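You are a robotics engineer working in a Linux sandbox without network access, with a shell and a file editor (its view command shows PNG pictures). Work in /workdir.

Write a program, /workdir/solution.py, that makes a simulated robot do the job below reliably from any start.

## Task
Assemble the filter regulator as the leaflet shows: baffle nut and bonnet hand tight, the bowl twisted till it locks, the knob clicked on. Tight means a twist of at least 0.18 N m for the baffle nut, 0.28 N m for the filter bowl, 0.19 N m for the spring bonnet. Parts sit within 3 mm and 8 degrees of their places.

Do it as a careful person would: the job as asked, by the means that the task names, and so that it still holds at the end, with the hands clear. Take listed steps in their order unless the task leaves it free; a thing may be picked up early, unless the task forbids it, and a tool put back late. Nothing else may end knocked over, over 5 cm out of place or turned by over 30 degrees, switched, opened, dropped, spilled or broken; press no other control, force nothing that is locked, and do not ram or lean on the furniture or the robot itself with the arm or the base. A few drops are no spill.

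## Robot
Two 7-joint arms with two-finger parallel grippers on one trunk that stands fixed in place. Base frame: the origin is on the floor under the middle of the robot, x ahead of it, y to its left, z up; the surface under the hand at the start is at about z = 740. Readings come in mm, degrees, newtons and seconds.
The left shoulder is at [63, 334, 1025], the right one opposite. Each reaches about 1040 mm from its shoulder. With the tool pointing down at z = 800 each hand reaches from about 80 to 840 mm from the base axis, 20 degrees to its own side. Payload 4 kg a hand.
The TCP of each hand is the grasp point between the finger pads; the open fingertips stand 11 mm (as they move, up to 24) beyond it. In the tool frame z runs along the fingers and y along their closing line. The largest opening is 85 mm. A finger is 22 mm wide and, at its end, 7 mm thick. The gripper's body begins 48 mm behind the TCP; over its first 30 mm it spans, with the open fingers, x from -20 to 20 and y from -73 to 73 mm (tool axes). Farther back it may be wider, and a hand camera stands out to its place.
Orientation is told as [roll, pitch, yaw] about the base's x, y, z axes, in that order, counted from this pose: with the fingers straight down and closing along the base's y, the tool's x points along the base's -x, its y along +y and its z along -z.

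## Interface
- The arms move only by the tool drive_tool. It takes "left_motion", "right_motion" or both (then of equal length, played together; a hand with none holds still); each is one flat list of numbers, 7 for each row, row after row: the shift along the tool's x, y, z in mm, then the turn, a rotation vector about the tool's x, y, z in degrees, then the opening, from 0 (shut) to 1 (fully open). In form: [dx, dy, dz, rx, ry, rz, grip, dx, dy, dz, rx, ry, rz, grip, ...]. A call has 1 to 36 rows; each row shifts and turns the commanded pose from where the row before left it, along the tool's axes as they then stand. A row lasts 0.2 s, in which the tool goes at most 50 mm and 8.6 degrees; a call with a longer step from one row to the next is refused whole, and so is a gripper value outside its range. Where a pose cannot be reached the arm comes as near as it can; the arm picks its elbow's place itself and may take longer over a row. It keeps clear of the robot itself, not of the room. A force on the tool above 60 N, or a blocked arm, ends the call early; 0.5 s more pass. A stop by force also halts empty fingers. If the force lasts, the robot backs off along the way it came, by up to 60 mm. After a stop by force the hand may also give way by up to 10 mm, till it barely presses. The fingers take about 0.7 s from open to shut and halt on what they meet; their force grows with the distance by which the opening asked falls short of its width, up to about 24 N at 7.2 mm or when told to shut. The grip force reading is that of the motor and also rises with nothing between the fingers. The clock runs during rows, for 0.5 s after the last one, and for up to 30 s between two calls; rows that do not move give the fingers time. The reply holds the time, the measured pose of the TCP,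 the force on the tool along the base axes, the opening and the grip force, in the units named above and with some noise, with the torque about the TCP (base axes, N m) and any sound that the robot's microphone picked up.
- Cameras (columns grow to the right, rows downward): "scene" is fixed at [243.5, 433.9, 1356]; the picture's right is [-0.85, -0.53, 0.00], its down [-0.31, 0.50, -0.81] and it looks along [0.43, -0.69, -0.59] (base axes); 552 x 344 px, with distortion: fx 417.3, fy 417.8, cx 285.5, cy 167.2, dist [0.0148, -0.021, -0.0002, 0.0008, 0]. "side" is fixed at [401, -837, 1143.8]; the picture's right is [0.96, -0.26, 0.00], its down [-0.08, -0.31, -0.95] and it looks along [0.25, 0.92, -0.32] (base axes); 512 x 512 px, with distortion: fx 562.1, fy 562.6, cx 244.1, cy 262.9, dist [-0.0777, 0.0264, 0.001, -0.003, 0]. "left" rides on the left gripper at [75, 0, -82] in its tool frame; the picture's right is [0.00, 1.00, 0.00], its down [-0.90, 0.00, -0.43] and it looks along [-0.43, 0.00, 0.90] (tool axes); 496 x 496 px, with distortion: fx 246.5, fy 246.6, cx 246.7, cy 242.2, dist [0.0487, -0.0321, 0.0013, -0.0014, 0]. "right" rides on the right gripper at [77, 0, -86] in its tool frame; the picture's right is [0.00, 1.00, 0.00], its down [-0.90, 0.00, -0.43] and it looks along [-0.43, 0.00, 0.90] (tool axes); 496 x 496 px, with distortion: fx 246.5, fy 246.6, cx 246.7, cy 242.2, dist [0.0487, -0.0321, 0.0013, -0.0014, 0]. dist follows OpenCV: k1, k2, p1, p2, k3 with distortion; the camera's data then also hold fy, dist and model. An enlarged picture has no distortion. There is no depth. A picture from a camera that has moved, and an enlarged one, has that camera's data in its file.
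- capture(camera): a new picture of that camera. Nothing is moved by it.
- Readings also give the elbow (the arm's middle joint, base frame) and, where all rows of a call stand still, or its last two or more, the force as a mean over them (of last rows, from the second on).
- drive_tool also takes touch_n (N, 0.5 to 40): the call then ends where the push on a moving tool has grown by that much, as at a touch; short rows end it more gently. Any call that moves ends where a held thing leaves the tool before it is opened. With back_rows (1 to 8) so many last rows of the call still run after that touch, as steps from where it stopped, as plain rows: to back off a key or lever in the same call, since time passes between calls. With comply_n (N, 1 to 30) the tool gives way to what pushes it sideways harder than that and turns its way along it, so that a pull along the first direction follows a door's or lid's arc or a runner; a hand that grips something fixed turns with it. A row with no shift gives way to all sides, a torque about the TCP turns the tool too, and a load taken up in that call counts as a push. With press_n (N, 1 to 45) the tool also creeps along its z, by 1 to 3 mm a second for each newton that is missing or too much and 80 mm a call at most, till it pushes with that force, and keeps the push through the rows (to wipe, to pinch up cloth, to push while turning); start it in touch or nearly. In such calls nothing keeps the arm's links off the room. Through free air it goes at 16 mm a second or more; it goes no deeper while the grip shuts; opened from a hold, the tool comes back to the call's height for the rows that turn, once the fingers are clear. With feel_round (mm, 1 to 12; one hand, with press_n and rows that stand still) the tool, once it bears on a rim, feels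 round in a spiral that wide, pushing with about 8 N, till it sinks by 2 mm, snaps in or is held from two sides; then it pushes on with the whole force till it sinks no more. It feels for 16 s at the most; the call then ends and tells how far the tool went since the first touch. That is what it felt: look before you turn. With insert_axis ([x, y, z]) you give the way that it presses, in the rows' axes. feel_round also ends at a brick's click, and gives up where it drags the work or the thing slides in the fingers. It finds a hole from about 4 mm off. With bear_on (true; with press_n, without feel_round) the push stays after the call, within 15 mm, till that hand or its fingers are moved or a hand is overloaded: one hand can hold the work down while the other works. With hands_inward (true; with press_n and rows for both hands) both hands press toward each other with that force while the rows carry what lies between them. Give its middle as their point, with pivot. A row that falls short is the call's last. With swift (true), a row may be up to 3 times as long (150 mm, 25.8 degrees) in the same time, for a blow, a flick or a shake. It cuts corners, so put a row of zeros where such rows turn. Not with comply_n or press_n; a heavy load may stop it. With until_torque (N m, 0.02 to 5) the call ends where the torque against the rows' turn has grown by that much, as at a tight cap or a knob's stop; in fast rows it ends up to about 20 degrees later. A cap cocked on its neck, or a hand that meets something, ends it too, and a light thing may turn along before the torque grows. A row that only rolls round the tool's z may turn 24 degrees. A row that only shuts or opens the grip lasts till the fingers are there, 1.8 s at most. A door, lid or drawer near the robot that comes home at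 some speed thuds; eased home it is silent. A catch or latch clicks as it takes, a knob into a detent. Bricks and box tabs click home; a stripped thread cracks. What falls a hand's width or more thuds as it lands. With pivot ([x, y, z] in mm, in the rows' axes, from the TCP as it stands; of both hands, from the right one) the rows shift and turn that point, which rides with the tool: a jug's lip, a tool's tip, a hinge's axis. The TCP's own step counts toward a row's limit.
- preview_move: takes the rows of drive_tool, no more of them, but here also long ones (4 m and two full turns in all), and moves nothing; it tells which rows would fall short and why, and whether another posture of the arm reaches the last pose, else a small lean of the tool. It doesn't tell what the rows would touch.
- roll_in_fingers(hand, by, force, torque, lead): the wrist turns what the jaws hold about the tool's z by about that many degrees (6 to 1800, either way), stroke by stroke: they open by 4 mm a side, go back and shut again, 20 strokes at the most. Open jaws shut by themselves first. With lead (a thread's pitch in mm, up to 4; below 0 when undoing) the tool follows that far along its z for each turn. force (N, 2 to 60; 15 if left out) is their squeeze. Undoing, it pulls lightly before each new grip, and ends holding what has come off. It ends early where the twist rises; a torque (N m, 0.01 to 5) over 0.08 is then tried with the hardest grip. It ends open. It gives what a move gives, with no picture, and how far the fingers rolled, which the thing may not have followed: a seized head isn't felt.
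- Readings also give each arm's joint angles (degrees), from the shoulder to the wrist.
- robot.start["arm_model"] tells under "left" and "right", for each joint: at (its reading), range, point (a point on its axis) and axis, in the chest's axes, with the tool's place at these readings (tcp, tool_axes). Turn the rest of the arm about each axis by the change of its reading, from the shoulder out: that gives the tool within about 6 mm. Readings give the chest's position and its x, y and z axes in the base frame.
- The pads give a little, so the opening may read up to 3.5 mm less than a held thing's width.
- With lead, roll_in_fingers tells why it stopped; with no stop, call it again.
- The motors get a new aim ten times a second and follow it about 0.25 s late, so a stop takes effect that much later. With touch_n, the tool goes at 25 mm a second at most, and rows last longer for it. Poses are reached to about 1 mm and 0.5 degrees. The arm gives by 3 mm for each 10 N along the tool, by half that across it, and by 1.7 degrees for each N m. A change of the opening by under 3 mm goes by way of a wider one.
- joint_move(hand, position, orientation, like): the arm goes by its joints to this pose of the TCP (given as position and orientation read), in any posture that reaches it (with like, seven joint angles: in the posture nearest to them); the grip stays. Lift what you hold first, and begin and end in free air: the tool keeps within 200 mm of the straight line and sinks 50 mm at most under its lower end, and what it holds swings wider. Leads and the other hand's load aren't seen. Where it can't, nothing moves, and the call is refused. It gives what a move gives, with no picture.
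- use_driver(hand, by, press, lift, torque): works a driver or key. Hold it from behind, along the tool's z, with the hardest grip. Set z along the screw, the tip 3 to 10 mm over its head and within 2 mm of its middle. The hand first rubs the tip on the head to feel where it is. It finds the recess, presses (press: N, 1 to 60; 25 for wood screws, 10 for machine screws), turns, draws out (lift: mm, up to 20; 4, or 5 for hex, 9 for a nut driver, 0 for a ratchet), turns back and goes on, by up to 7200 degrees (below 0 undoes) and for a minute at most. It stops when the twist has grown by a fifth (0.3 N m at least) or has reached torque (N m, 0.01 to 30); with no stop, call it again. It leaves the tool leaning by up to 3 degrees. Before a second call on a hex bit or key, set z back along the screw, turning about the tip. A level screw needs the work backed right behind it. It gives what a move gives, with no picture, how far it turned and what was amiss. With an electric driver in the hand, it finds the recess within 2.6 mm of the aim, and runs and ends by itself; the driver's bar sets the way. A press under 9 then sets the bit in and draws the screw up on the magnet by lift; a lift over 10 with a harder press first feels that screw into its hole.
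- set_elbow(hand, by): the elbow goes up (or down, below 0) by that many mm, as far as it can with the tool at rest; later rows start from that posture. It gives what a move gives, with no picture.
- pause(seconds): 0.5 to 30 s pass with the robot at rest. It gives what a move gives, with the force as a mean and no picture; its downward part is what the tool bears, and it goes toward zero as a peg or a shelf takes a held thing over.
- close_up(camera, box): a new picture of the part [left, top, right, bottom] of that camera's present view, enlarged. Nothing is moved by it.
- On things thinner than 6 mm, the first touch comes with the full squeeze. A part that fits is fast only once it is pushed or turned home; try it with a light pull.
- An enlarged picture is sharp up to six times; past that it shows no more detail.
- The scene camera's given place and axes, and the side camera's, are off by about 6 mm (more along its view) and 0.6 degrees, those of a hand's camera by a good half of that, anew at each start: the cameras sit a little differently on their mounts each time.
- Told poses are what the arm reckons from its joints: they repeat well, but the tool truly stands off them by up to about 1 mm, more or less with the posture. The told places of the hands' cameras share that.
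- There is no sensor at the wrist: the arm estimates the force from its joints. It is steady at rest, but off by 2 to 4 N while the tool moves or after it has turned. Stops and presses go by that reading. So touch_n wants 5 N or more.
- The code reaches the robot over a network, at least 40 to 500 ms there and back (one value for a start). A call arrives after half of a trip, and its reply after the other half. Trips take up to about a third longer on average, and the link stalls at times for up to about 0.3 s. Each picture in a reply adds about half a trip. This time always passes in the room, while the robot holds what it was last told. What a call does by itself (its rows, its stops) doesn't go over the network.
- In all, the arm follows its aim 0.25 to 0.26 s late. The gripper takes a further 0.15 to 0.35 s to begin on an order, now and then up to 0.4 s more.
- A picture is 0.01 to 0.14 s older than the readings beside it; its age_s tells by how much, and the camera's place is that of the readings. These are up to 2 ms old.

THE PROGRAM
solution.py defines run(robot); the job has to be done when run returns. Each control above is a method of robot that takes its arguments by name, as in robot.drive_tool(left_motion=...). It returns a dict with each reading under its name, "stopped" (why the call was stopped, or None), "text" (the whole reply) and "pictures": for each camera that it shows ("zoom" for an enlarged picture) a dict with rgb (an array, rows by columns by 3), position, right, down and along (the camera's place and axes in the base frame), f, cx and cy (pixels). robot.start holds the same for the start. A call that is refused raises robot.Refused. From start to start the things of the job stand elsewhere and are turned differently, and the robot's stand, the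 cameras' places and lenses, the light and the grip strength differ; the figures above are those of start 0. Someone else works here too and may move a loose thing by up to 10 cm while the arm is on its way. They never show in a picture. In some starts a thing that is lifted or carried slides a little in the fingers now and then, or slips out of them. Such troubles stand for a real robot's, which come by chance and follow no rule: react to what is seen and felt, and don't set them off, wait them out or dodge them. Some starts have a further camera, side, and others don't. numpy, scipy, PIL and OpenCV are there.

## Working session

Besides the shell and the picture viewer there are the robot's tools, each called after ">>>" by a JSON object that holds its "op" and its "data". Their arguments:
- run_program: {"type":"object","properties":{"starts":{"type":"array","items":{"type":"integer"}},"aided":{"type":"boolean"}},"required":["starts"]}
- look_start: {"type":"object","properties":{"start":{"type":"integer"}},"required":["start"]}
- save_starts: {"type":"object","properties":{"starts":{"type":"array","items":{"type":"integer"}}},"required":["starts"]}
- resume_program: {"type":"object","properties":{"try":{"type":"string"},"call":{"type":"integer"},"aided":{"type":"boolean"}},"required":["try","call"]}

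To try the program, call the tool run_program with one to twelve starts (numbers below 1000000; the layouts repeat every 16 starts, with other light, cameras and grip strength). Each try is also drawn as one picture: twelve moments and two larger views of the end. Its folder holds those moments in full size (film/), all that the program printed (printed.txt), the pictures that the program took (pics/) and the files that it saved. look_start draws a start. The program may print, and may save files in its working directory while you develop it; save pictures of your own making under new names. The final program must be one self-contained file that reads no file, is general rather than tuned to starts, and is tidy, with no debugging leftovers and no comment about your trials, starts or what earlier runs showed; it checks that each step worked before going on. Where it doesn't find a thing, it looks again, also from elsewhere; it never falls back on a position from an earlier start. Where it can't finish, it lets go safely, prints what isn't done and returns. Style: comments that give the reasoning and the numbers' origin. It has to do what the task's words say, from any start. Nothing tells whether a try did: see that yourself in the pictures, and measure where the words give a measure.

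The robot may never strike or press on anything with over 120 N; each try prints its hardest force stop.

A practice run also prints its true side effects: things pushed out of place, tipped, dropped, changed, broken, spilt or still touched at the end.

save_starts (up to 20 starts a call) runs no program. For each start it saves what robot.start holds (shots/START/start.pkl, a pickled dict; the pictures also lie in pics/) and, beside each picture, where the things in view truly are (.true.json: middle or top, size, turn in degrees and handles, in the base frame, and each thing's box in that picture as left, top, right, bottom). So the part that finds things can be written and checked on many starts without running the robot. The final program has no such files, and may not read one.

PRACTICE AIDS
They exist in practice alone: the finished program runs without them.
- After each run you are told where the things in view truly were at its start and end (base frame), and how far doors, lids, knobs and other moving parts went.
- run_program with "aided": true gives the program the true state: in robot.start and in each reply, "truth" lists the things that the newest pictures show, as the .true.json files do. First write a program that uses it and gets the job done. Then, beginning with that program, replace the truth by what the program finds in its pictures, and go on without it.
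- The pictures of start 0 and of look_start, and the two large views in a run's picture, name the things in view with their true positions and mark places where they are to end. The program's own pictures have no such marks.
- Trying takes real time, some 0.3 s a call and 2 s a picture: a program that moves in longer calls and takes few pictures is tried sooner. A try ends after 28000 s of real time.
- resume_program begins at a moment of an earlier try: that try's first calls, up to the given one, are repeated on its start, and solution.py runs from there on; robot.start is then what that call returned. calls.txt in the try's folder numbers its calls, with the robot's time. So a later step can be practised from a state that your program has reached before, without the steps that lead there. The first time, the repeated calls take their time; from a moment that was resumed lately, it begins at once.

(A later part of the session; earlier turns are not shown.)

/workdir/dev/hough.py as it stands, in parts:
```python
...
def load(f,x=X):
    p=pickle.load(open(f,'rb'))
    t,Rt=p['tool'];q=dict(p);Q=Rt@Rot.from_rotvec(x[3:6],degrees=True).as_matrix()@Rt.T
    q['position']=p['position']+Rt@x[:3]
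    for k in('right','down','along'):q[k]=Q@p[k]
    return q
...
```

```bash
cd /workdir; python3 - <<'E'
import pickle,glob,numpy as np
for f in sorted(glob.glob('shots/*/start.pkl'), key=lambda s:int(s.split('/')[1])):
    s=pickle.load(open(f,'rb'))
    print(f.split('/')[1], 'L',s['left_position'],s['left_orientation'],s['left_joint angles'],'| R',s['right_position'],s['right_orientation'],s['right_joint angles'])
E
head -40 runs/034_start112/calls.log | cut -c1-260
```

```text
0 L [374.0, 42.7, 1048.6] [0.0, 0.0, 0.1] [39.1, 16.6, -4.4, 86.3, 1.3, 77.1, 136.4] | R [533.7, -329.6, 998.5] [0.0, -0.1, -0.1] [-35.9, 39.3, -65.6, 82.4, 35.8, 80.9, 149.7]
1 L [424.8, 176.6, 1066.9] [0.0, -0.2, 0.0] [-5.5, 15.2, -37.0, 88.3, 9.3, 79.5, 147.9] | R [416.2, -195.7, 1087.0] [0.0, 0.0, 0.0] [-29.0, 22.1, -71.3, 87.0, 21.0, 85.8, 137.5]
2 L [430.2, 162.0, 1056.0] [0.0, 0.0, 0.0] [-11.3, 20.3, -50.1, 87.6, 15.7, 79.5, 140.1] | R [547.1, -305.3, 993.6] [0.1, 0.1, 0.0] [-30.2, 39.6, -61.1, 80.0, 34.4, 80.3, 149.2]
3 L [444.9, 116.8, 1089.3] [0.0, 0.0, 0.1] [9.2, 20.1, -29.3, 76.6, 9.7, 85.7, 142.3] | R [410.6, -207.4, 1097.7] [0.0, -0.1, 0.0] [-32.8, 20.7, -73.2, 86.8, 19.8, 87.1, 139.7]
4 L [510.8, 185.3, 993.4] [0.0, 0.0, 0.0] [-5.5, 29.5, -37.1, 83.5, 18.1, 73.0, 146.6] | R [484.5, -246.8, 1074.3] [0.1, 0.0, -0.2] [-29.2, 29.9, -67.5, 79.9, 27.4, 87.8, 143.5]
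5 L [481.5, 251.9, 1084.5] [0.0, 0.0, 0.1] [-26.3, 25.3, -58.0, 79.0, 21.3, 87.1, 149.8] | R [435.4, -146.0, 1065.2] [0.0, 0.0, 0.1] [-2.9, 19.5, -40.8, 84.3, 12.8, 80.9, 141.7]
6 L [494.0, 226.3, 1063.6] [0.0, 0.0, 0.0] [-1.2, 20.4, -21.4, 79.7, 7.4, 81.3, 159.9] | R [479.3, -257.1, 994.8] [0.1, 0.0, -0.1] [-33.4, 36.1, -71.8, 92.2, 35.0, 77.5, 136.8]
7 L [494.4, 226.2, 1032.7] [0.0, 0.0, 0.1] [-26.5, 35.9, -70.6, 83.2, 33.7, 84.4, 136.3] | R [492.4, -229.5, 1039.1] [0.0, 0.0, 0.1] [-23.4, 30.1, -59.7, 83.0, 25.9, 81.6, 143.5]
8 L [491.0, 232.4, 1059.0] [0.0, 0.1, 0.1] [-2.1, 20.0, -21.3, 81.1, 7.2, 80.4, 160.7] | R [531.4, -228.7, 992.2] [0.0, 0.0, 0.0] [-18.4, 35.6, -53.0, 81.5, 28.5, 76.9, 144.2]
9 L [442.5, 124.5, 1056.1] [0.0, 0.0, 0.0] [9.0, 19.7, -27.3, 83.0, 9.0, 79.5, 143.4] | R [484.1, -247.7, 1065.9] [0.0, -0.1, 0.0] [-29.2, 29.7, -66.3, 81.4, 27.1, 86.1, 144.0]
10 L [502.5, 207.2, 1053.5] [0.0, -0.1, 0.0] [-16.2, 29.3, -52.9, 78.0, 23.1, 83.8, 144.5] | R [481.6, -252.5, 1065.9] [0.0, -0.1, -0.1] [-30.4, 29.2, -66.6, 82.0, 26.8, 85.8, 144.5]
11 L [463.0, 285.1, 1045.6] [-0.1, -0.1, 0.1] [-37.7, 26.4, -66.3, 89.2, 24.4, 80.3, 149.4] | R [499.2, -215.8, 1044.6] [0.1, -0.1, 0.0] [-22.0, 32.4, -62.7, 80.3, 28.7, 84.1, 140.2]
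12 L [507.2, 194.8, 1008.5] [0.0, -0.1, 0.0] [-13.2, 31.4, -49.6, 82.7, 24.1, 76.9, 142.4] | R [431.4, -160.3, 1094.6] [0.0, -0.1, -0.1] [-7.8, 18.1, -45.2, 81.4, 12.8, 85.7, 143.0]
13 L [475.8, 262.9, 1093.5] [0.0, -0.1, 0.1] [-32.0, 27.2, -66.9, 78.9, 24.9, 89.7, 147.4] | R [502.8, -206.4, 1043.2] [0.0, 0.0, 0.0] [-13.3, 27.8, -46.6, 79.5, 20.1, 81.1, 147.0]
14 L [430.9, 161.1, 1060.3] [0.0, 0.0, 0.1] [-1.0, 16.8, -34.2, 87.0, 9.6, 79.0, 146.0] | R [477.1, -260.3, 1025.9] [0.0, 0.0, 0.0] [-33.8, 32.9, -71.1, 88.7, 31.4, 81.0, 140.6]
15 L [531.2, 115.0, 1019.3] [0.0, 0.0, 0.0] [5.4, 34.2, -35.3, 70.3, 19.2, 81.2, 141.2] | R [453.9, -299.2, 1080.3] [0.0, 0.0, 0.0] [-45.3, 32.0, -83.4, 85.6, 31.8, 90.2, 143.2]
   # STATE 0
1 1.8  left: 6 [630.0 169.5 1029.9] yaw 0.0 j 151 F [0.6 1.3 0.0] T 0.04 w 85.3 
2 4.3  right: 10 [629.8 -170.1 1029.4] yaw 0.1 j -174 F [-1.6 -1.4 -0.9] T -0.09 w 85.3 
   # fingers left [-3.51, 2.35, 2.11] [0.01, -0.0, 0.01] 0.94
   # fingers right [5.54, 1.02, -4.72] [0.0, 0.0, -0.31] 0.98
   # fit 1 head [709.2, -194.2, 0.0] d [2.2, -0.7, 0.0] yaw 72.2 q 0.72
   # fit 2 head [709.2, -194.2, 0.0] d [2.2, -0.7, 0.0] yaw -107.8 q 0.36
   # fit 3 swirl ring [558.2, -43.5, 0.0] d [1.2, -0.0, 0.0] q 0.88
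   # fit 4 filter element [726.2, 17.5, 0.0] d [2.7, 2.5, 0.0] q 0.64
   # fit 5 baffle nut [603.2, 74.0, -0.0] d [-0.3, -1.0, -0.0] q 0.61
   # fit 6 filter bowl [517.2, 105.0, -0.0] d [0.7, 0.0, -0.0] q 0.49
   # fit 7 diaphragm [602.5, -180.5, 0.0] d [0.5, 1.0, 0.0] q 0.93
   # fit 8 range spring [502.6, -199.2, -0.0] d [1.1, 0.3, -0.0] q 0.52
   # fit 9 spring bonnet [714.6, -334.4, 0.0] d [-1.4, 1.6, 0.0] q 0.53
   # fit 10 setting knob [589.4, -250.8, 0.0] d [-0.6, 2.7, 0.0] q 0.79
   # fit 11 valve poppet [642.9, -79.8, -0.0] d [1.9, -3.3, -0.0] q 0.37
   # fit 12 valve poppet [796.9, 231.8, 0.0] d [-9.1, 9.8, 0.0] q 0.03
   # fit 13 valve poppet [644.1, -78.8, 0.0] d [1.6, 2.2, 0.0] q 0.41
   # site [660.0, 30.0, 740.0] -100.0 ['filter element']
   # shift filter element left lean 8 gap 8.0
23 16.6  right: 11 [439.2 -419.7 1020.3] yaw 0.1 j -140 F [-0.2 0.6 -2.6] T -0.09 w 85.3 
24 19.5  left: 8 [727.1 17.4 900.0] yaw -20.0 j 167 F [-0.2 0.4 -1.0] T 0.12 w 37.7 
25 23.9  left: 19 touch_n: 14 [726.5 17.0 812.7] yaw -19.9 j 163 F [0.9 -0.6 1.1] T 0.04 w 37.7 
   # fit 14 filter element [725.6, 15.0, 0.0] d [-0.7, -2.5, 0.0] q 0.45
27 25.0  left: 2 [726.5 14.7 813.1] yaw -20.0 j 163 F [1.2 1.1 1.8] T 0.03 w 37.7 
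28 27.4  left: 9 touch_n: 8 [725.9 14.8 777.9] yaw -20.0 j 162 F [-0.5 -0.5 0.2] T 0.05 w 37.7 
29 28.8  left: 2 [725.9 14.9 778.0] yaw -20.0 j 162 F [-0.6 -0.3 -0.1] T 0.02 w 26.0 g 37 
30 29.9  left: 3 [726.2 14.8 790.2] yaw -20.0 j 163 F [-1.5 -0.7 -3.1] T -0.12 w 26.0 g 38 
31 34.1  left: 18 [566.0 -115.0 790.3] yaw -0.1 j 119 F [-0.1 -0.3 -1.6] T -0.02 w 26.0 g 38 
32 36.4  left: 9 touch_n: 6 [566.2 -114.9 778.2] yaw -0.1 j 119 F [0.1 1.2 2.8] T 0.09 w 26.0 g 38 
33 37.8  left: 2 [566.1 -114.8 776.9] yaw -0.1 j 119 F [0.1 -0.2 -0.1] T 0.0 w 38.4 
34 39.0  left: 3 [566.4 -115.0 806.6] yaw -0.1 j 120 F [-0.3 0.2 -1.1] T -0.14 w 38.4 
   # STATE 34
35 42.1  left: 13 [629.8 170.7 1030.1] yaw 0.1 j 152 F [-0.6 1.1 -0.8] T 0.04 w 85.3 
36 44.9  right: 11 [630.0 -169.6 1029.8] yaw 0.1 j -174 F [-0.9 -0.5 -0.4] T -0.17 w 85.3 
   # fit 15 head [709.1, -194.1, 0.0] d [-0.1, 0.0, 0.0] yaw 72.2 q 0.75
   # fit 16 swirl ring [558.3, -43.7, 0.0] d [0.2, -0.2, 0.0] q 0.84
   # fit 17 baffle nut [602.5, 72.6, -0.0] d [-0.7, -1.4, -0.0] q 0.67
   # fit 18 filter bowl [517.2, 104.9, -0.0] d [0.0, -0.1, -0.0] q 0.5
   # fit 19 diaphragm [602.5, -180.5, 0.0] d [0.1, 0.0, 0.0] q 0.93
```

>>> {"op": "save_starts", "data": {"starts": [112,113,114,127,900,901,902,903,904,905,906,907,908,909,910,911,912,913,914,915]}}

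```text
shots/112: start.pkl, pics/000_scene.true.json, pics/000_right.true.json, pics/000_left.true.json, pics/000_side.true.json
shots/113: start.pkl, pics/000_scene.true.json, pics/000_right.true.json, pics/000_left.true.json, pics/000_side.true.json
shots/114: start.pkl, pics/000_scene.true.json, pics/000_right.true.json, pics/000_left.true.json, pics/000_side.true.json
shots/127: start.pkl, pics/000_scene.true.json, pics/000_right.true.json, pics/000_left.true.json, pics/000_side.true.json
shots/900: start.pkl, pics/000_scene.true.json, pics/000_right.true.json, pics/000_left.true.json, pics/000_side.true.json
shots/901: start.pkl, pics/000_scene.true.json, pics/000_right.true.json, pics/000_left.true.json, pics/000_side.true.json
shots/902: start.pkl, pics/000_scene.true.json, pics/000_right.true.json, pics/000_left.true.json, pics/000_side.true.json
shots/903: start.pkl, pics/000_scene.true.json, pics/000_right.true.json, pics/000_left.true.json, pics/000_side.true.json
shots/904: start.pkl, pics/000_scene.true.json, pics/000_right.true.json, pics/000_left.true.json, pics/000_side.true.json
shots/905: start.pkl, pics/000_scene.true.json, pics/000_right.true.json, pics/000_left.true.json, pics/000_side.true.json
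shots/906: start.pkl, pics/000_scene.true.json, pics/000_right.true.json, pics/000_left.true.json, pics/000_side.true.json
shots/907: start.pkl, pics/000_scene.true.json, pics/000_right.true.json, pics/000_left.true.json, pics/000_side.true.json
shots/908: start.pkl, pics/000_scene.true.json, pics/000_right.true.json, pics/000_left.true.json, pics/000_side.true.json
shots/909: start.pkl, pics/000_scene.true.json, pics/000_right.true.json, pics/000_left.true.json, pics/000_side.true.json
shots/910: start.pkl, pics/000_scene.true.json, pics/000_right.true.json, pics/000_left.true.json, pics/000_side.true.json
shots/911: start.pkl, pics/000_scene.true.json, pics/000_right.true.json, pics/000_left.true.json, pics/000_side.true.json
shots/912: start.pkl, pics/000_scene.true.json, pics/000_right.true.json, pics/000_left.true.json, pics/000_side.true.json
shots/913: start.pkl, pics/000_scene.true.json, pics/000_right.true.json, pics/000_left.true.json, pics/000_side.true.json
shots/914: start.pkl, pics/000_scene.true.json, pics/000_right.true.json, pics/000_left.true.json, pics/000_side.true.json
shots/915: start.pkl, pics/000_scene.true.json, pics/000_right.true.json, pics/000_left.true.json, pics/000_side.true.json
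```

```bash
cd /workdir; python3 - <<'E'
import pickle,glob,numpy as np
for f in sorted(glob.glob('shots/*/start.pkl'), key=lambda s:int(s.split('/')[1])):
    if int(f.split('/')[1])<100: continue
    s=pickle.load(open(f,'rb'))
    print(f.split('/')[1], 'L',s['left_position'],s['left_joint angles'],'| R',s['right_position'],s['right_joint angles'], s['right_elbow'], s['chest position'])
s=pickle.load(open('shots/112/start.pkl','rb'))
for side in ('left','right'):
  for k,v in s['arm_model'][side].items(): print(side,k,v)
E
```

```text
112 L [523.6, 144.9, 1009.8] [-1.3, 33.1, -40.4, 75.9, 21.2, 78.4, 141.5] | R [472.7, -381.3, 1053.6] [41.0, 25.8, 73.5, 89.2, -24.9, 83.5, -146.3] [209.0, -213.0, 1401.0] [0.1, -0.0, 1024.9]
113 L [516.5, 167.7, 1003.4] [-1.3, 29.6, -33.8, 80.2, 16.5, 74.8, 146.8] | R [506.6, -197.0, 991.1] [-13.7, 32.3, -49.6, 85.0, 25.0, 74.4, 141.7] [273.0, -390.1, 1383.0] [-0.0, 0.0, 1024.7]
114 L [435.1, 149.5, 1097.4] [8.6, 15.7, -23.3, 80.0, 6.2, 85.5, 148.4] | R [477.4, -259.5, 1020.1] [-33.6, 33.2, -70.7, 89.4, 31.7, 80.1, 140.2] [242.9, -463.0, 1380.1] [0.1, -0.1, 1024.8]
127 L [531.4, 112.3, 1012.9] [6.9, 34.0, -32.7, 71.0, 17.9, 79.9, 141.9] | R [456.1, -295.9, 1085.6] [-44.1, 31.0, -81.6, 84.3, 30.7, 90.5, 144.2] [204.0, -485.1, 1389.1] [0.0, 0.1, 1024.9]
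900 L [511.6, 184.5, 1036.6] [-5.3, 27.9, -37.7, 77.7, 16.9, 80.0, 147.9] | R [403.4, -220.8, 1097.1] [-37.5, 19.3, -75.1, 88.6, 18.7, 86.4, 142.1] [159.0, -418.9, 1423.9] [-0.0, 0.1, 1024.8]
901 L [452.7, 300.6, 1086.1] [-43.1, 24.3, -70.9, 85.0, 22.9, 86.6, 152.6] | R [501.8, -207.9, 1014.8] [-18.2, 32.0, -55.8, 83.5, 26.6, 78.5, 141.2] [265.0, -406.1, 1384.1] [-0.1, -0.1, 1024.9]
902 L [524.6, 140.9, 1014.3] [-2.6, 34.4, -44.6, 74.6, 23.7, 80.2, 139.4] | R [420.5, -185.9, 1073.4] [-15.5, 16.4, -49.1, 88.2, 12.4, 81.1, 145.6] [168.0, -368.0, 1430.0] [-0.1, 0.0, 1024.8]
903 L [478.1, 258.7, 1076.8] [-7.3, 17.2, -23.4, 81.8, 6.8, 82.3, 164.0] | R [494.2, -227.0, 1020.8] [-23.0, 31.2, -59.3, 85.2, 27.1, 78.9, 142.2] [253.0, -421.0, 1388.0] [-0.1, -0.1, 1024.9]
904 L [480.7, 253.5, 1036.2] [-14.2, 20.5, -34.4, 87.1, 11.6, 75.9, 158.7] | R [439.9, -134.0, 1066.3] [-1.0, 20.9, -41.0, 82.4, 13.7, 81.8, 139.9] [206.1, -340.2, 1419.3] [-0.0, -0.0, 1025.0]
905 L [512.6, 180.5, 1009.8] [-10.6, 32.4, -48.7, 80.6, 24.4, 77.9, 141.2] | R [483.4, -350.8, 1026.5] [43.0, 27.6, 70.5, 91.5, -26.4, 79.6, -149.7] [213.0, -199.9, 1394.8] [0.1, 0.2, 1024.9]
906 L [431.4, 158.3, 1061.7] [-9.9, 20.1, -48.8, 86.2, 15.2, 80.6, 140.4] | R [507.6, -193.5, 1041.1] [-12.1, 29.7, -48.6, 78.0, 22.0, 82.0, 144.4] [257.9, -380.0, 1392.1] [-0.1, 0.1, 1024.9]
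907 L [420.4, 185.9, 1067.6] [-25.0, 22.3, -66.8, 88.9, 20.6, 82.3, 137.3] | R [520.4, -156.0, 1036.0] [-4.8, 32.4, -45.4, 73.7, 22.6, 82.9, 141.3] [280.1, -355.9, 1382.3] [0.1, 0.1, 1024.7]
908 L [429.6, 161.6, 1093.4] [-8.5, 18.0, -45.9, 81.9, 12.8, 85.4, 143.0] | R [495.9, -223.1, 1011.8] [-20.3, 30.4, -54.6, 85.7, 25.0, 76.9, 143.7] [253.1, -410.0, 1390.2] [-0.0, -0.1, 1024.9]
909 L [500.0, 213.0, 994.7] [-25.0, 41.1, -72.9, 86.4, 39.4, 81.6, 130.3] | R [514.8, -173.6, 1039.4] [-5.5, 29.6, -41.3, 75.7, 19.2, 81.6, 145.2] [263.0, -356.1, 1393.1] [0.0, -0.1, 1024.8]
910 L [449.5, 96.1, 1087.9] [16.5, 21.2, -22.0, 74.2, 7.8, 86.1, 142.3] | R [420.9, -184.4, 1078.3] [-15.3, 16.6, -49.6, 87.1, 12.5, 82.3, 145.1] [170.0, -368.1, 1429.1] [-0.1, 0.1, 1024.9]
911 L [443.3, 122.5, 1077.0] [7.4, 19.8, -30.5, 79.5, 10.0, 83.3, 142.5] | R [440.4, -318.9, 1042.3] [-50.6, 38.6, -91.7, 93.7, 38.7, 88.3, 137.1] [214.0, -536.1, 1358.1] [-0.0, 0.1, 1024.8]
912 L [440.3, 133.5, 1068.6] [5.9, 18.8, -30.2, 82.3, 9.4, 81.3, 143.7] | R [461.5, -288.1, 1072.4] [-42.2, 33.4, -82.4, 85.3, 33.0, 89.7, 141.1] [220.0, -490.0, 1379.7] [0.0, -0.1, 1024.8]
913 L [497.9, 217.1, 1018.8] [-9.2, 25.1, -35.7, 84.6, 14.9, 75.1, 152.2] | R [411.0, -208.0, 1095.5] [-33.0, 20.8, -73.1, 87.1, 19.8, 86.7, 139.8] [175.2, -416.1, 1420.0] [0.1, -0.1, 1024.6]
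914 L [411.0, 206.3, 1080.4] [-3.9, 10.2, -28.0, 90.2, 4.9, 80.7, 155.4] | R [427.7, -168.5, 1067.3] [-9.9, 17.8, -45.6, 86.9, 12.7, 80.6, 143.8] [181.8, -359.0, 1427.1] [0.1, 0.1, 1024.9]
915 L [525.8, 137.2, 1001.4] [4.8, 31.9, -30.2, 76.0, 15.9, 76.3, 145.0] | R [503.9, -203.7, 1039.7] [-13.9, 28.8, -48.6, 79.6, 21.5, 81.1, 145.5] [251.1, -385.0, 1396.0] [0.1, 0.1, 1024.9]
left at [-1.31, 33.07, -40.38, 75.91, 21.18, 78.43, 141.47]
left range [[-175.0, 175.0], [-126.0, 126.0], [-175.0, 175.0], [2.0, 145.0], [-175.0, 175.0], [-117.0, 117.0], [-175.0, 175.0]]
left point [[60.0, 330.0, -128.4], [59.9, 335.4, 0.0], [174.5, 344.4, 176.3], [285.9, 342.1, 354.9], [442.2, 209.8, 315.6], [523.3, 144.9, 294.5], [523.4, 144.7, 127.1]]
left axis [[0.0, 0.0, -1.0], [-0.0229, 0.9997, 0.0], [0.5455, 0.0125, 0.838], [0.5253, 0.774, -0.3535], [0.7662, -0.611, -0.1991], [0.6236, 0.7818, 0.0006], [0.0015, -0.0004, -1.0]]
left slides [False, False, False, False, False, False, False]
left tcp [523.7, 144.7, -15.0]
left tool_axes [[-1.0, 0.0009, -0.0015], [0.0009, 1.0, -0.0004], [0.0015, -0.0004, -1.0]]
right at [41.05, 25.82, 73.45, 89.23, -24.88, 83.5, -146.3]
right range [[-175.0, 175.0], [-126.0, 126.0], [-175.0, 175.0], [2.0, 145.0], [-175.0, 175.0], [-117.0, 117.0], [-175.0, 175.0]]
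right point [[60.0, -330.0, -128.4], [63.5, -334.1, 0.0], [136.8, -278.7, 189.4], [208.9, -213.5, 376.1], [384.3, -323.3, 350.1], [472.0, -381.5, 338.2], [472.3, -381.4, 170.8]]
right axis [[0.0, 0.0, 1.0], [-0.6567, 0.7541, 0.0], [-0.3285, -0.286, -0.9002], [0.4637, 0.7815, -0.4175], [-0.8272, 0.5506, 0.1119], [0.5542, 0.8324, 0.0005], [-0.0014, 0.0003, 1.0]]
right slides [False, False, False, False, False, False, False]
right tcp [472.5, -381.4, 28.7]
right tool_axes [[-1.0, -0.0008, -0.0014], [-0.0008, 1.0, -0.0003], [0.0014, -0.0003, -1.0]]
```

```bash
cd /workdir; python3 - <<'E'
import re,glob,numpy as np,collections
for d in sorted(glob.glob('runs/03[14]_*')):
    st=collections.defaultdict(list)
    for l in open(d+'/calls.log'):
        m=re.match(r'\d+ [\d.]+\s+(left|right): \d+.*?\[(\S+) (\S+) (\S+)\] yaw (\S+) j (\S+)',l)
        if not m: continue
        s=1 if m[1]=='left' else -1; p=np.array([float(m[i]) for i in (2,3,4)]); yaw=float(m[5]); j=float(m[6])
        if np.linalg.norm(p-[440,420*s,1020])<5: st[m[1][0]+'park'].append(j)
        elif np.linalg.norm(p-[630,170*s,1030])<5: st[m[1][0]+'look'].append(j)
        else:
            u=(yaw-130*s+180)%360-180+130*s
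            st[m[1][0]+'off'].append(j-(140-s*u))
    print(d[5:],{k:(int(min(v)),int(max(v))) for k,v in sorted(st.items())})
E
```

```text
031_start100 {'llook': (145, 159), 'loff': (-20, 36), 'lpark': (164, 176), 'rlook': (142, 148), 'roff': (-17, 37), 'rpark': (153, 169)}
031_start101 {'llook': (145, 159), 'loff': (-8, 38), 'lpark': (164, 176), 'rlook': (141, 149), 'roff': (-30, 35), 'rpark': (153, 172)}
031_start102 {'llook': (145, 159), 'loff': (-23, 34), 'lpark': (164, 175), 'rlook': (137, 147), 'roff': (-25, 40), 'rpark': (137, 167)}
031_start103 {'llook': (144, 157), 'loff': (-27, 44), 'lpark': (163, 176), 'rlook': (137, 151), 'roff': (-42, 18), 'rpark': (137, 173)}
031_start104 {'llook': (146, 160), 'loff': (-16, 47), 'lpark': (165, 176), 'rlook': (140, 150), 'roff': (-15, 29), 'rpark': (149, 172)}
031_start105 {'llook': (144, 160), 'loff': (-14, 39), 'lpark': (164, 176), 'rlook': (137, 145), 'roff': (-33, 20), 'rpark': (140, 164)}
031_start106 {'llook': (145, 161), 'loff': (-28, 33), 'lpark': (164, 175), 'rlook': (136, 152), 'roff': (-35, 44), 'rpark': (136, 175)}
031_start14 {'llook': (145, 159), 'loff': (-17, 34), 'lpark': (164, 176), 'rlook': (141, 147), 'roff': (-32, 36), 'rpark': (150, 166)}
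031_start15 {'llook': (145, 161), 'loff': (-21, 30), 'lpark': (164, 175), 'rlook': (137, 142), 'roff': (-30, 32), 'rpark': (138, 152)}
031_start16 {'llook': (146, 159), 'loff': (-25, 34), 'lpark': (164, 176), 'rlook': (140, 142), 'roff': (-26, 22), 'rpark': (146, 154)}
031_start4 {'llook': (146, 159), 'loff': (-18, 43), 'lpark': (164, 175), 'rlook': (136, 145), 'roff': (-28, 11), 'rpark': (137, 164)}
031_start7 {'llook': (141, 172), 'loff': (-31, 48), 'lpark': (151, 176), 'rlook': (136, 147), 'roff': (-43, 14), 'rpark': (136, 165)}
034_start112 {'llook': (145, 152), 'loff': (-21, 7), 'lpark': (163, 175), 'rlook': (-174, -164), 'roff': (-304, -301), 'rpark': (-140, -115)}
034_start113 {'llook': (145, 158), 'loff': (-25, 32), 'lpark': (163, 176), 'rlook': (138, 149), 'roff': (-21, 32), 'rpark': (142, 170)}
034_start114 {'llook': (142, 160), 'loff': (-19, 22), 'lpark': (153, 176), 'rlook': (144, 145), 'roff': (-19, 36), 'rpark': (161, 163)}
034_start115 {'llook': (142, 159), 'loff': (-19, 22), 'lpark': (152, 176), 'rlook': (145, 149), 'roff': (-40, 37), 'rpark': (164, 170)}
034_start117 {'llook': (145, 159), 'loff': (-10, 38), 'lpark': (164, 176), 'rlook': (141, 149), 'roff': (-31, 35), 'rpark': (149, 171)}
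034_start118 {'llook': (145, 159), 'loff': (-22, 32), 'lpark': (164, 176), 'rlook': (136, 148), 'roff': (-26, 39), 'rpark': (137, 167)}
034_start121 {'llook': (144, 162), 'loff': (-26, 38), 'lpark': (163, 175), 'rlook': (137, 145), 'roff': (-32, 25), 'rpark': (142, 163)}
034_start123 {'llook': (146, 157), 'loff': (-20, 40), 'lpark': (165, 175), 'rlook': (140, 146), 'roff': (-17, 34), 'rpark': (149, 165)}
034_start124 {'llook': (140, 155), 'loff': (-29, 42), 'lpark': (146, 175), 'rlook': (136, 151), 'roff': (-31, 42), 'rpark': (138, 176)}
034_start125 {'llook': (142, 159), 'loff': (-13, 25), 'lpark': (154, 175), 'rlook': (144, 150), 'roff': (-10, 41), 'rpark': (163, 172)}
034_start126 {'llook': (145, 159), 'loff': (-18, 33), 'lpark': (164, 176), 'rlook': (139, 148), 'roff': (-35, 38), 'rpark': (144, 169)}
034_start127 {'llook': (145, 162), 'loff': (-20, 30), 'lpark': (164, 176), 'rlook': (-4, 143), 'roff': (-138, 33), 'rpark': (25, 153)}
```

```bash
cd /workdir; python3 dev/sm.py runs/034_start127 runs/034_start113 | cut -c1-400; grep -n "joint_move" -B6 -A3 runs/034_start127/calls.log | cut -c1-250 | head -60; cat runs/034_start127/printed.txt
```

```text
== runs/034_start127

2 shift head right lean 0 gap Lleft[0.28,-0.14,-0.0]740.74 Lleft[0.01,-0.0,-0.0]740.78 Lright[0.1,0.26,-0.0]740.55 Lright[0.01,0.01,-0.0]740.5
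60 set on swirl ring right gap H[-0.3,0.0,-0.0].7 FOOT 42.92 I[0.01,-0.53,36.57]
81 set on filter element left gap H[-0.1,0.0,-0.0].58 H[0.0,0.0,-0.0].61 FOOT 45.1 I[-0.01,-0.32,44.7]
115 set on baffle nut left gap H[-0.1,0.0,-0.0].45 FOOT 82.78 I[0.0,0.04,82.57] I[0.0,0.06,82.6] R870 R720 R399s .23 .15 .0 .22 -.15 .22 .33 .59 .7 I[0.0,0.02,76.58]
211 set on filter bowl left gap H[0.3,-0.1,0.0].56 H[0.0,0.0,0.0].51 FOOT 37.0 I[-0.0,-0.02,38.18] I[-0.0,-0.0,38.19] .38 .63 .72 I[0.0,0.01,37.74]
296 set on valve poppet right gap H[0.5,0.4,-0.0].39 H[-0.1,0.1,-0.0].34 FOOT 29.3 I[0.09,0.11,17.7]
327 set on diaphragm right gap H[0.1,0.0,-0.0].57 FOOT 36.0 I[0.38,0.47,37.0]
354 set on range spring right gap
363 !!  the range spring is not where it was
367 shift fallen range spring right lean 0 gap
388 shift fallen range spring right lean 0 gap
408 shift fallen range spring right lean 0 gap
428 shift fallen range spring right lean 0 gap
448 shift fallen range spring right lean 0 gap
468 shift steep fallen range spring right gap 4.51
490 shift steep fallen range spring right gap
512 set on range spring right gap H[-0.3,0.1,0.0].31 FOOT 40.71 I[0.62,0.54,40.43]
538 !!  joint_move was refused: it found no way there; nothing moved
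542 set on spring bonnet right gap H[-0.0,0.0,0.0].52 H[0.0,-0.0,0.0].49 FOOT 41.42 I[-0.0,0.04,40.99] I[-0.0,0.08,41.06] R710s .23 .29 .3 .35 .25 .34 .37 .39 .28 .38 .39 .41 .33 .21 .31 .11 I[0.0,-0.01,36.14]
636 shift setting knob right lean 15 gap
654 set on setting knob right gap H[0.1,0.0,0.0].63 FOOT 76.11 snap I[-0.0,0.1,76.44]
== runs/034_start113

2 shift head left lean 0 gap Lleft[0.36,-0.05,-0.0]740.33 Lleft[0.03,0.01,-0.0]740.44 Lright[0.1,0.5,-0.0]739.86 Lright[-0.0,0.02,0.0]739.62
55 set on swirl ring left gap H[0.4,0.1,0.0].75 FOOT 42.33 I[-0.01,-0.24,35.41]
76 set on filter element left gap HSLID(0.45)[0.0,0.0,0.7].63 H[-0.3,0.0,-0.0].62 FOOT 45.11 I[0.01,0.17,45.58]
110 set on baffle nut left gap H[0.3,0.0,-0.0].46 FOOT 83.08 I[0.01,0.23,82.91] I[0.01,0.26,83.03] R860 R530s
172 !!  the left hand fell short of its aim I[0.01,0.5,78.73] R410s .25 .46 .39 .42 .32 .27 .27 .17 .08 .06 .1 .2 .67 .4 .6 I[0.01,0.25,76.8]
250 set on filter bowl left gap
262 !!  the filter bowl is not where it was
267 set on filter bowl left gap H[0.4,0.5,0.0].55 H[-0.2,-0.2,0.0].54 FOOT 36.9 I[-0.03,0.03,37.95] I[0.01,0.18,38.3] .42 .7 .6 I[0.01,0.14,37.27]
361 set on valve poppet right gap H[0.4,0.1,-0.0].41 H[0.2,-0.3,0.0].42 FOOT 28.7 I[0.17,-0.61,18.67]
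392 set on diaphragm right gap H[0.1,0.3,0.0].57 FOOT 35.79 I[-0.05,0.45,36.18]
419 set on range spring right gap H[-0.3,-0.2,-0.0].34 FOOT 40.43 I[-0.05,0.44,41.28]
445 shift spring bonnet right lean 8 gap
464 set on spring bonnet right gap H[-0.1,-0.1,0.0].51 H[0.1,-0.1,0.0].49 FOOT 41.26 I[0.01,0.12,41.4] I[0.0,0.04,41.33] R706s .29 .32 .34 .34 .46 .37 .33 .34 .36 .29 .33 .3 .17 .4 .39 .42 .27 I[0.01,0.16,36.03]
560 set on setting knob right gap H[-0.1,0.0,0.0].64 FOOT 76.28 snap I[0.01,0.1,76.55]
592-483 1049.5  right: 29 [660.6 -203.7 787.4] yaw -0.1 j 47 F [1.5 -0.9 -3.9] T -0.25 w 18.9 g 33 
593-484 1052.2  right: 9 touch_n: 6 [661.1 -202.7 772.9] yaw -0.2 j 46 F [2.2 -1.6 1.1] T 0.16 w 18.9 g 33 
594-485 1053.8  right: 2 [661.1 -202.7 772.9] yaw 0.0 j 46 F [-1.4 -1.0 0.7] T 0.08 w 31.6 
595-486 1055.2  right: 3 [660.8 -203.3 800.8] yaw 0.0 j 47 F [-0.3 -1.2 0.2] T -0.1 w 31.6 
596-   # STATE 486
597-487 1058.8  right: 14 [440.1 -420.0 1021.1] yaw 0.0 j 69 F [-0.1 -0.6 -1.4] T -0.07 w 31.6 
598:488 1073.3 joint_move hand: right position: [440.1 -420.0 1021.1] orientation: [0 0 0] like: [-44.1 31.0 -81.6 84.3 30.7 90.5 144.2] [440.0 -420.3 1021.2] yaw 0.2 j 141 F [1.3 -2.3 0.7] T -0.04 w 31.6 
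599-489 1076.3  left: 11 [629.3 169.5 1031.3] yaw 0.0 j 145 F [-3.3 -0.2 -1.4] T 0.29 w 85.3 
600-490 1079.9  right: 11 [630.4 -170.3 1030.2] yaw -0.3 j 138 F [0.4 -2.1 -1.4] T -0.1 w 85.3 
601-   # fit 184 spring bonnet [719.3, -304.8, -0.0] d [0.1, -0.1, -0.0] q 0.56
--
655-536 1173.9  right: 2 [553.6 -119.4 850.9] yaw -50.0 j -48 F [-0.6 1.6 -1.9] T -0.13 w 40.5 
656-   # fit 200 head [552.4, -79.3, 0.2] d [-0.2, 0.1, 0.0] yaw -89.6 q 0.67
657-   # fit 201 range spring [553.5, -119.1, 39.9] d [0.9, 0.2, -0.0] q 0.51
658-   # inspect [0.62, 0.54, 40.43]
659-   # STATE 537
660-538 1178.4  right: 13 [440.0 -420.4 1020.6] yaw 0.0 j 25 F [-2.0 2.5 -0.7] T -0.42 w 40.5 
661:   # MISHAP joint_move was refused: it found no way there; nothing moved
662-   # STATE 538
663-539 1180.3  right: 4 [440.0 -420.2 1020.4] yaw 0.0 j 25 F [-1.9 2.2 -0.3] T -0.35 w 40.5 
664:540 1190.3 joint_move hand: right position: [440.0 -420.2 1020.4] orientation: [0 0 0] like: [-44.1 31.0 -81.6 84.3 30.7 90.5 144.2] [439.7 -420.2 1020.5] yaw -0.2 j 141 F [-0.9 0.6 -2.3] T -0.36 w 40.5 
665-541 1193.3  left: 11 [630.6 169.6 1030.5] yaw 0.0 j 145 F [-0.9 -0.5 -2.3] T 0.14 w 85.3 
666-542 1197.0  right: 11 [628.9 -169.0 1031.2] yaw 0.2 j 138 F [-0.2 2.6 0.0] T -0.38 w 85.3 
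667-   # fit 202 spring bonnet [719.3, -304.7, -0.0] d [0.1, 0.0, -0.0] q 0.53
The baffle nut is tight: 0.47 N m measured, 0.18 asked.
The filter bowl is tight: 0.63 N m measured, 0.28 asked.
Looking again: the range spring is not where it was.
Looking again: joint_move was refused: it found no way there; nothing moved.
The spring bonnet is tight: 0.39 N m measured, 0.19 asked.
The filter regulator is assembled.
```

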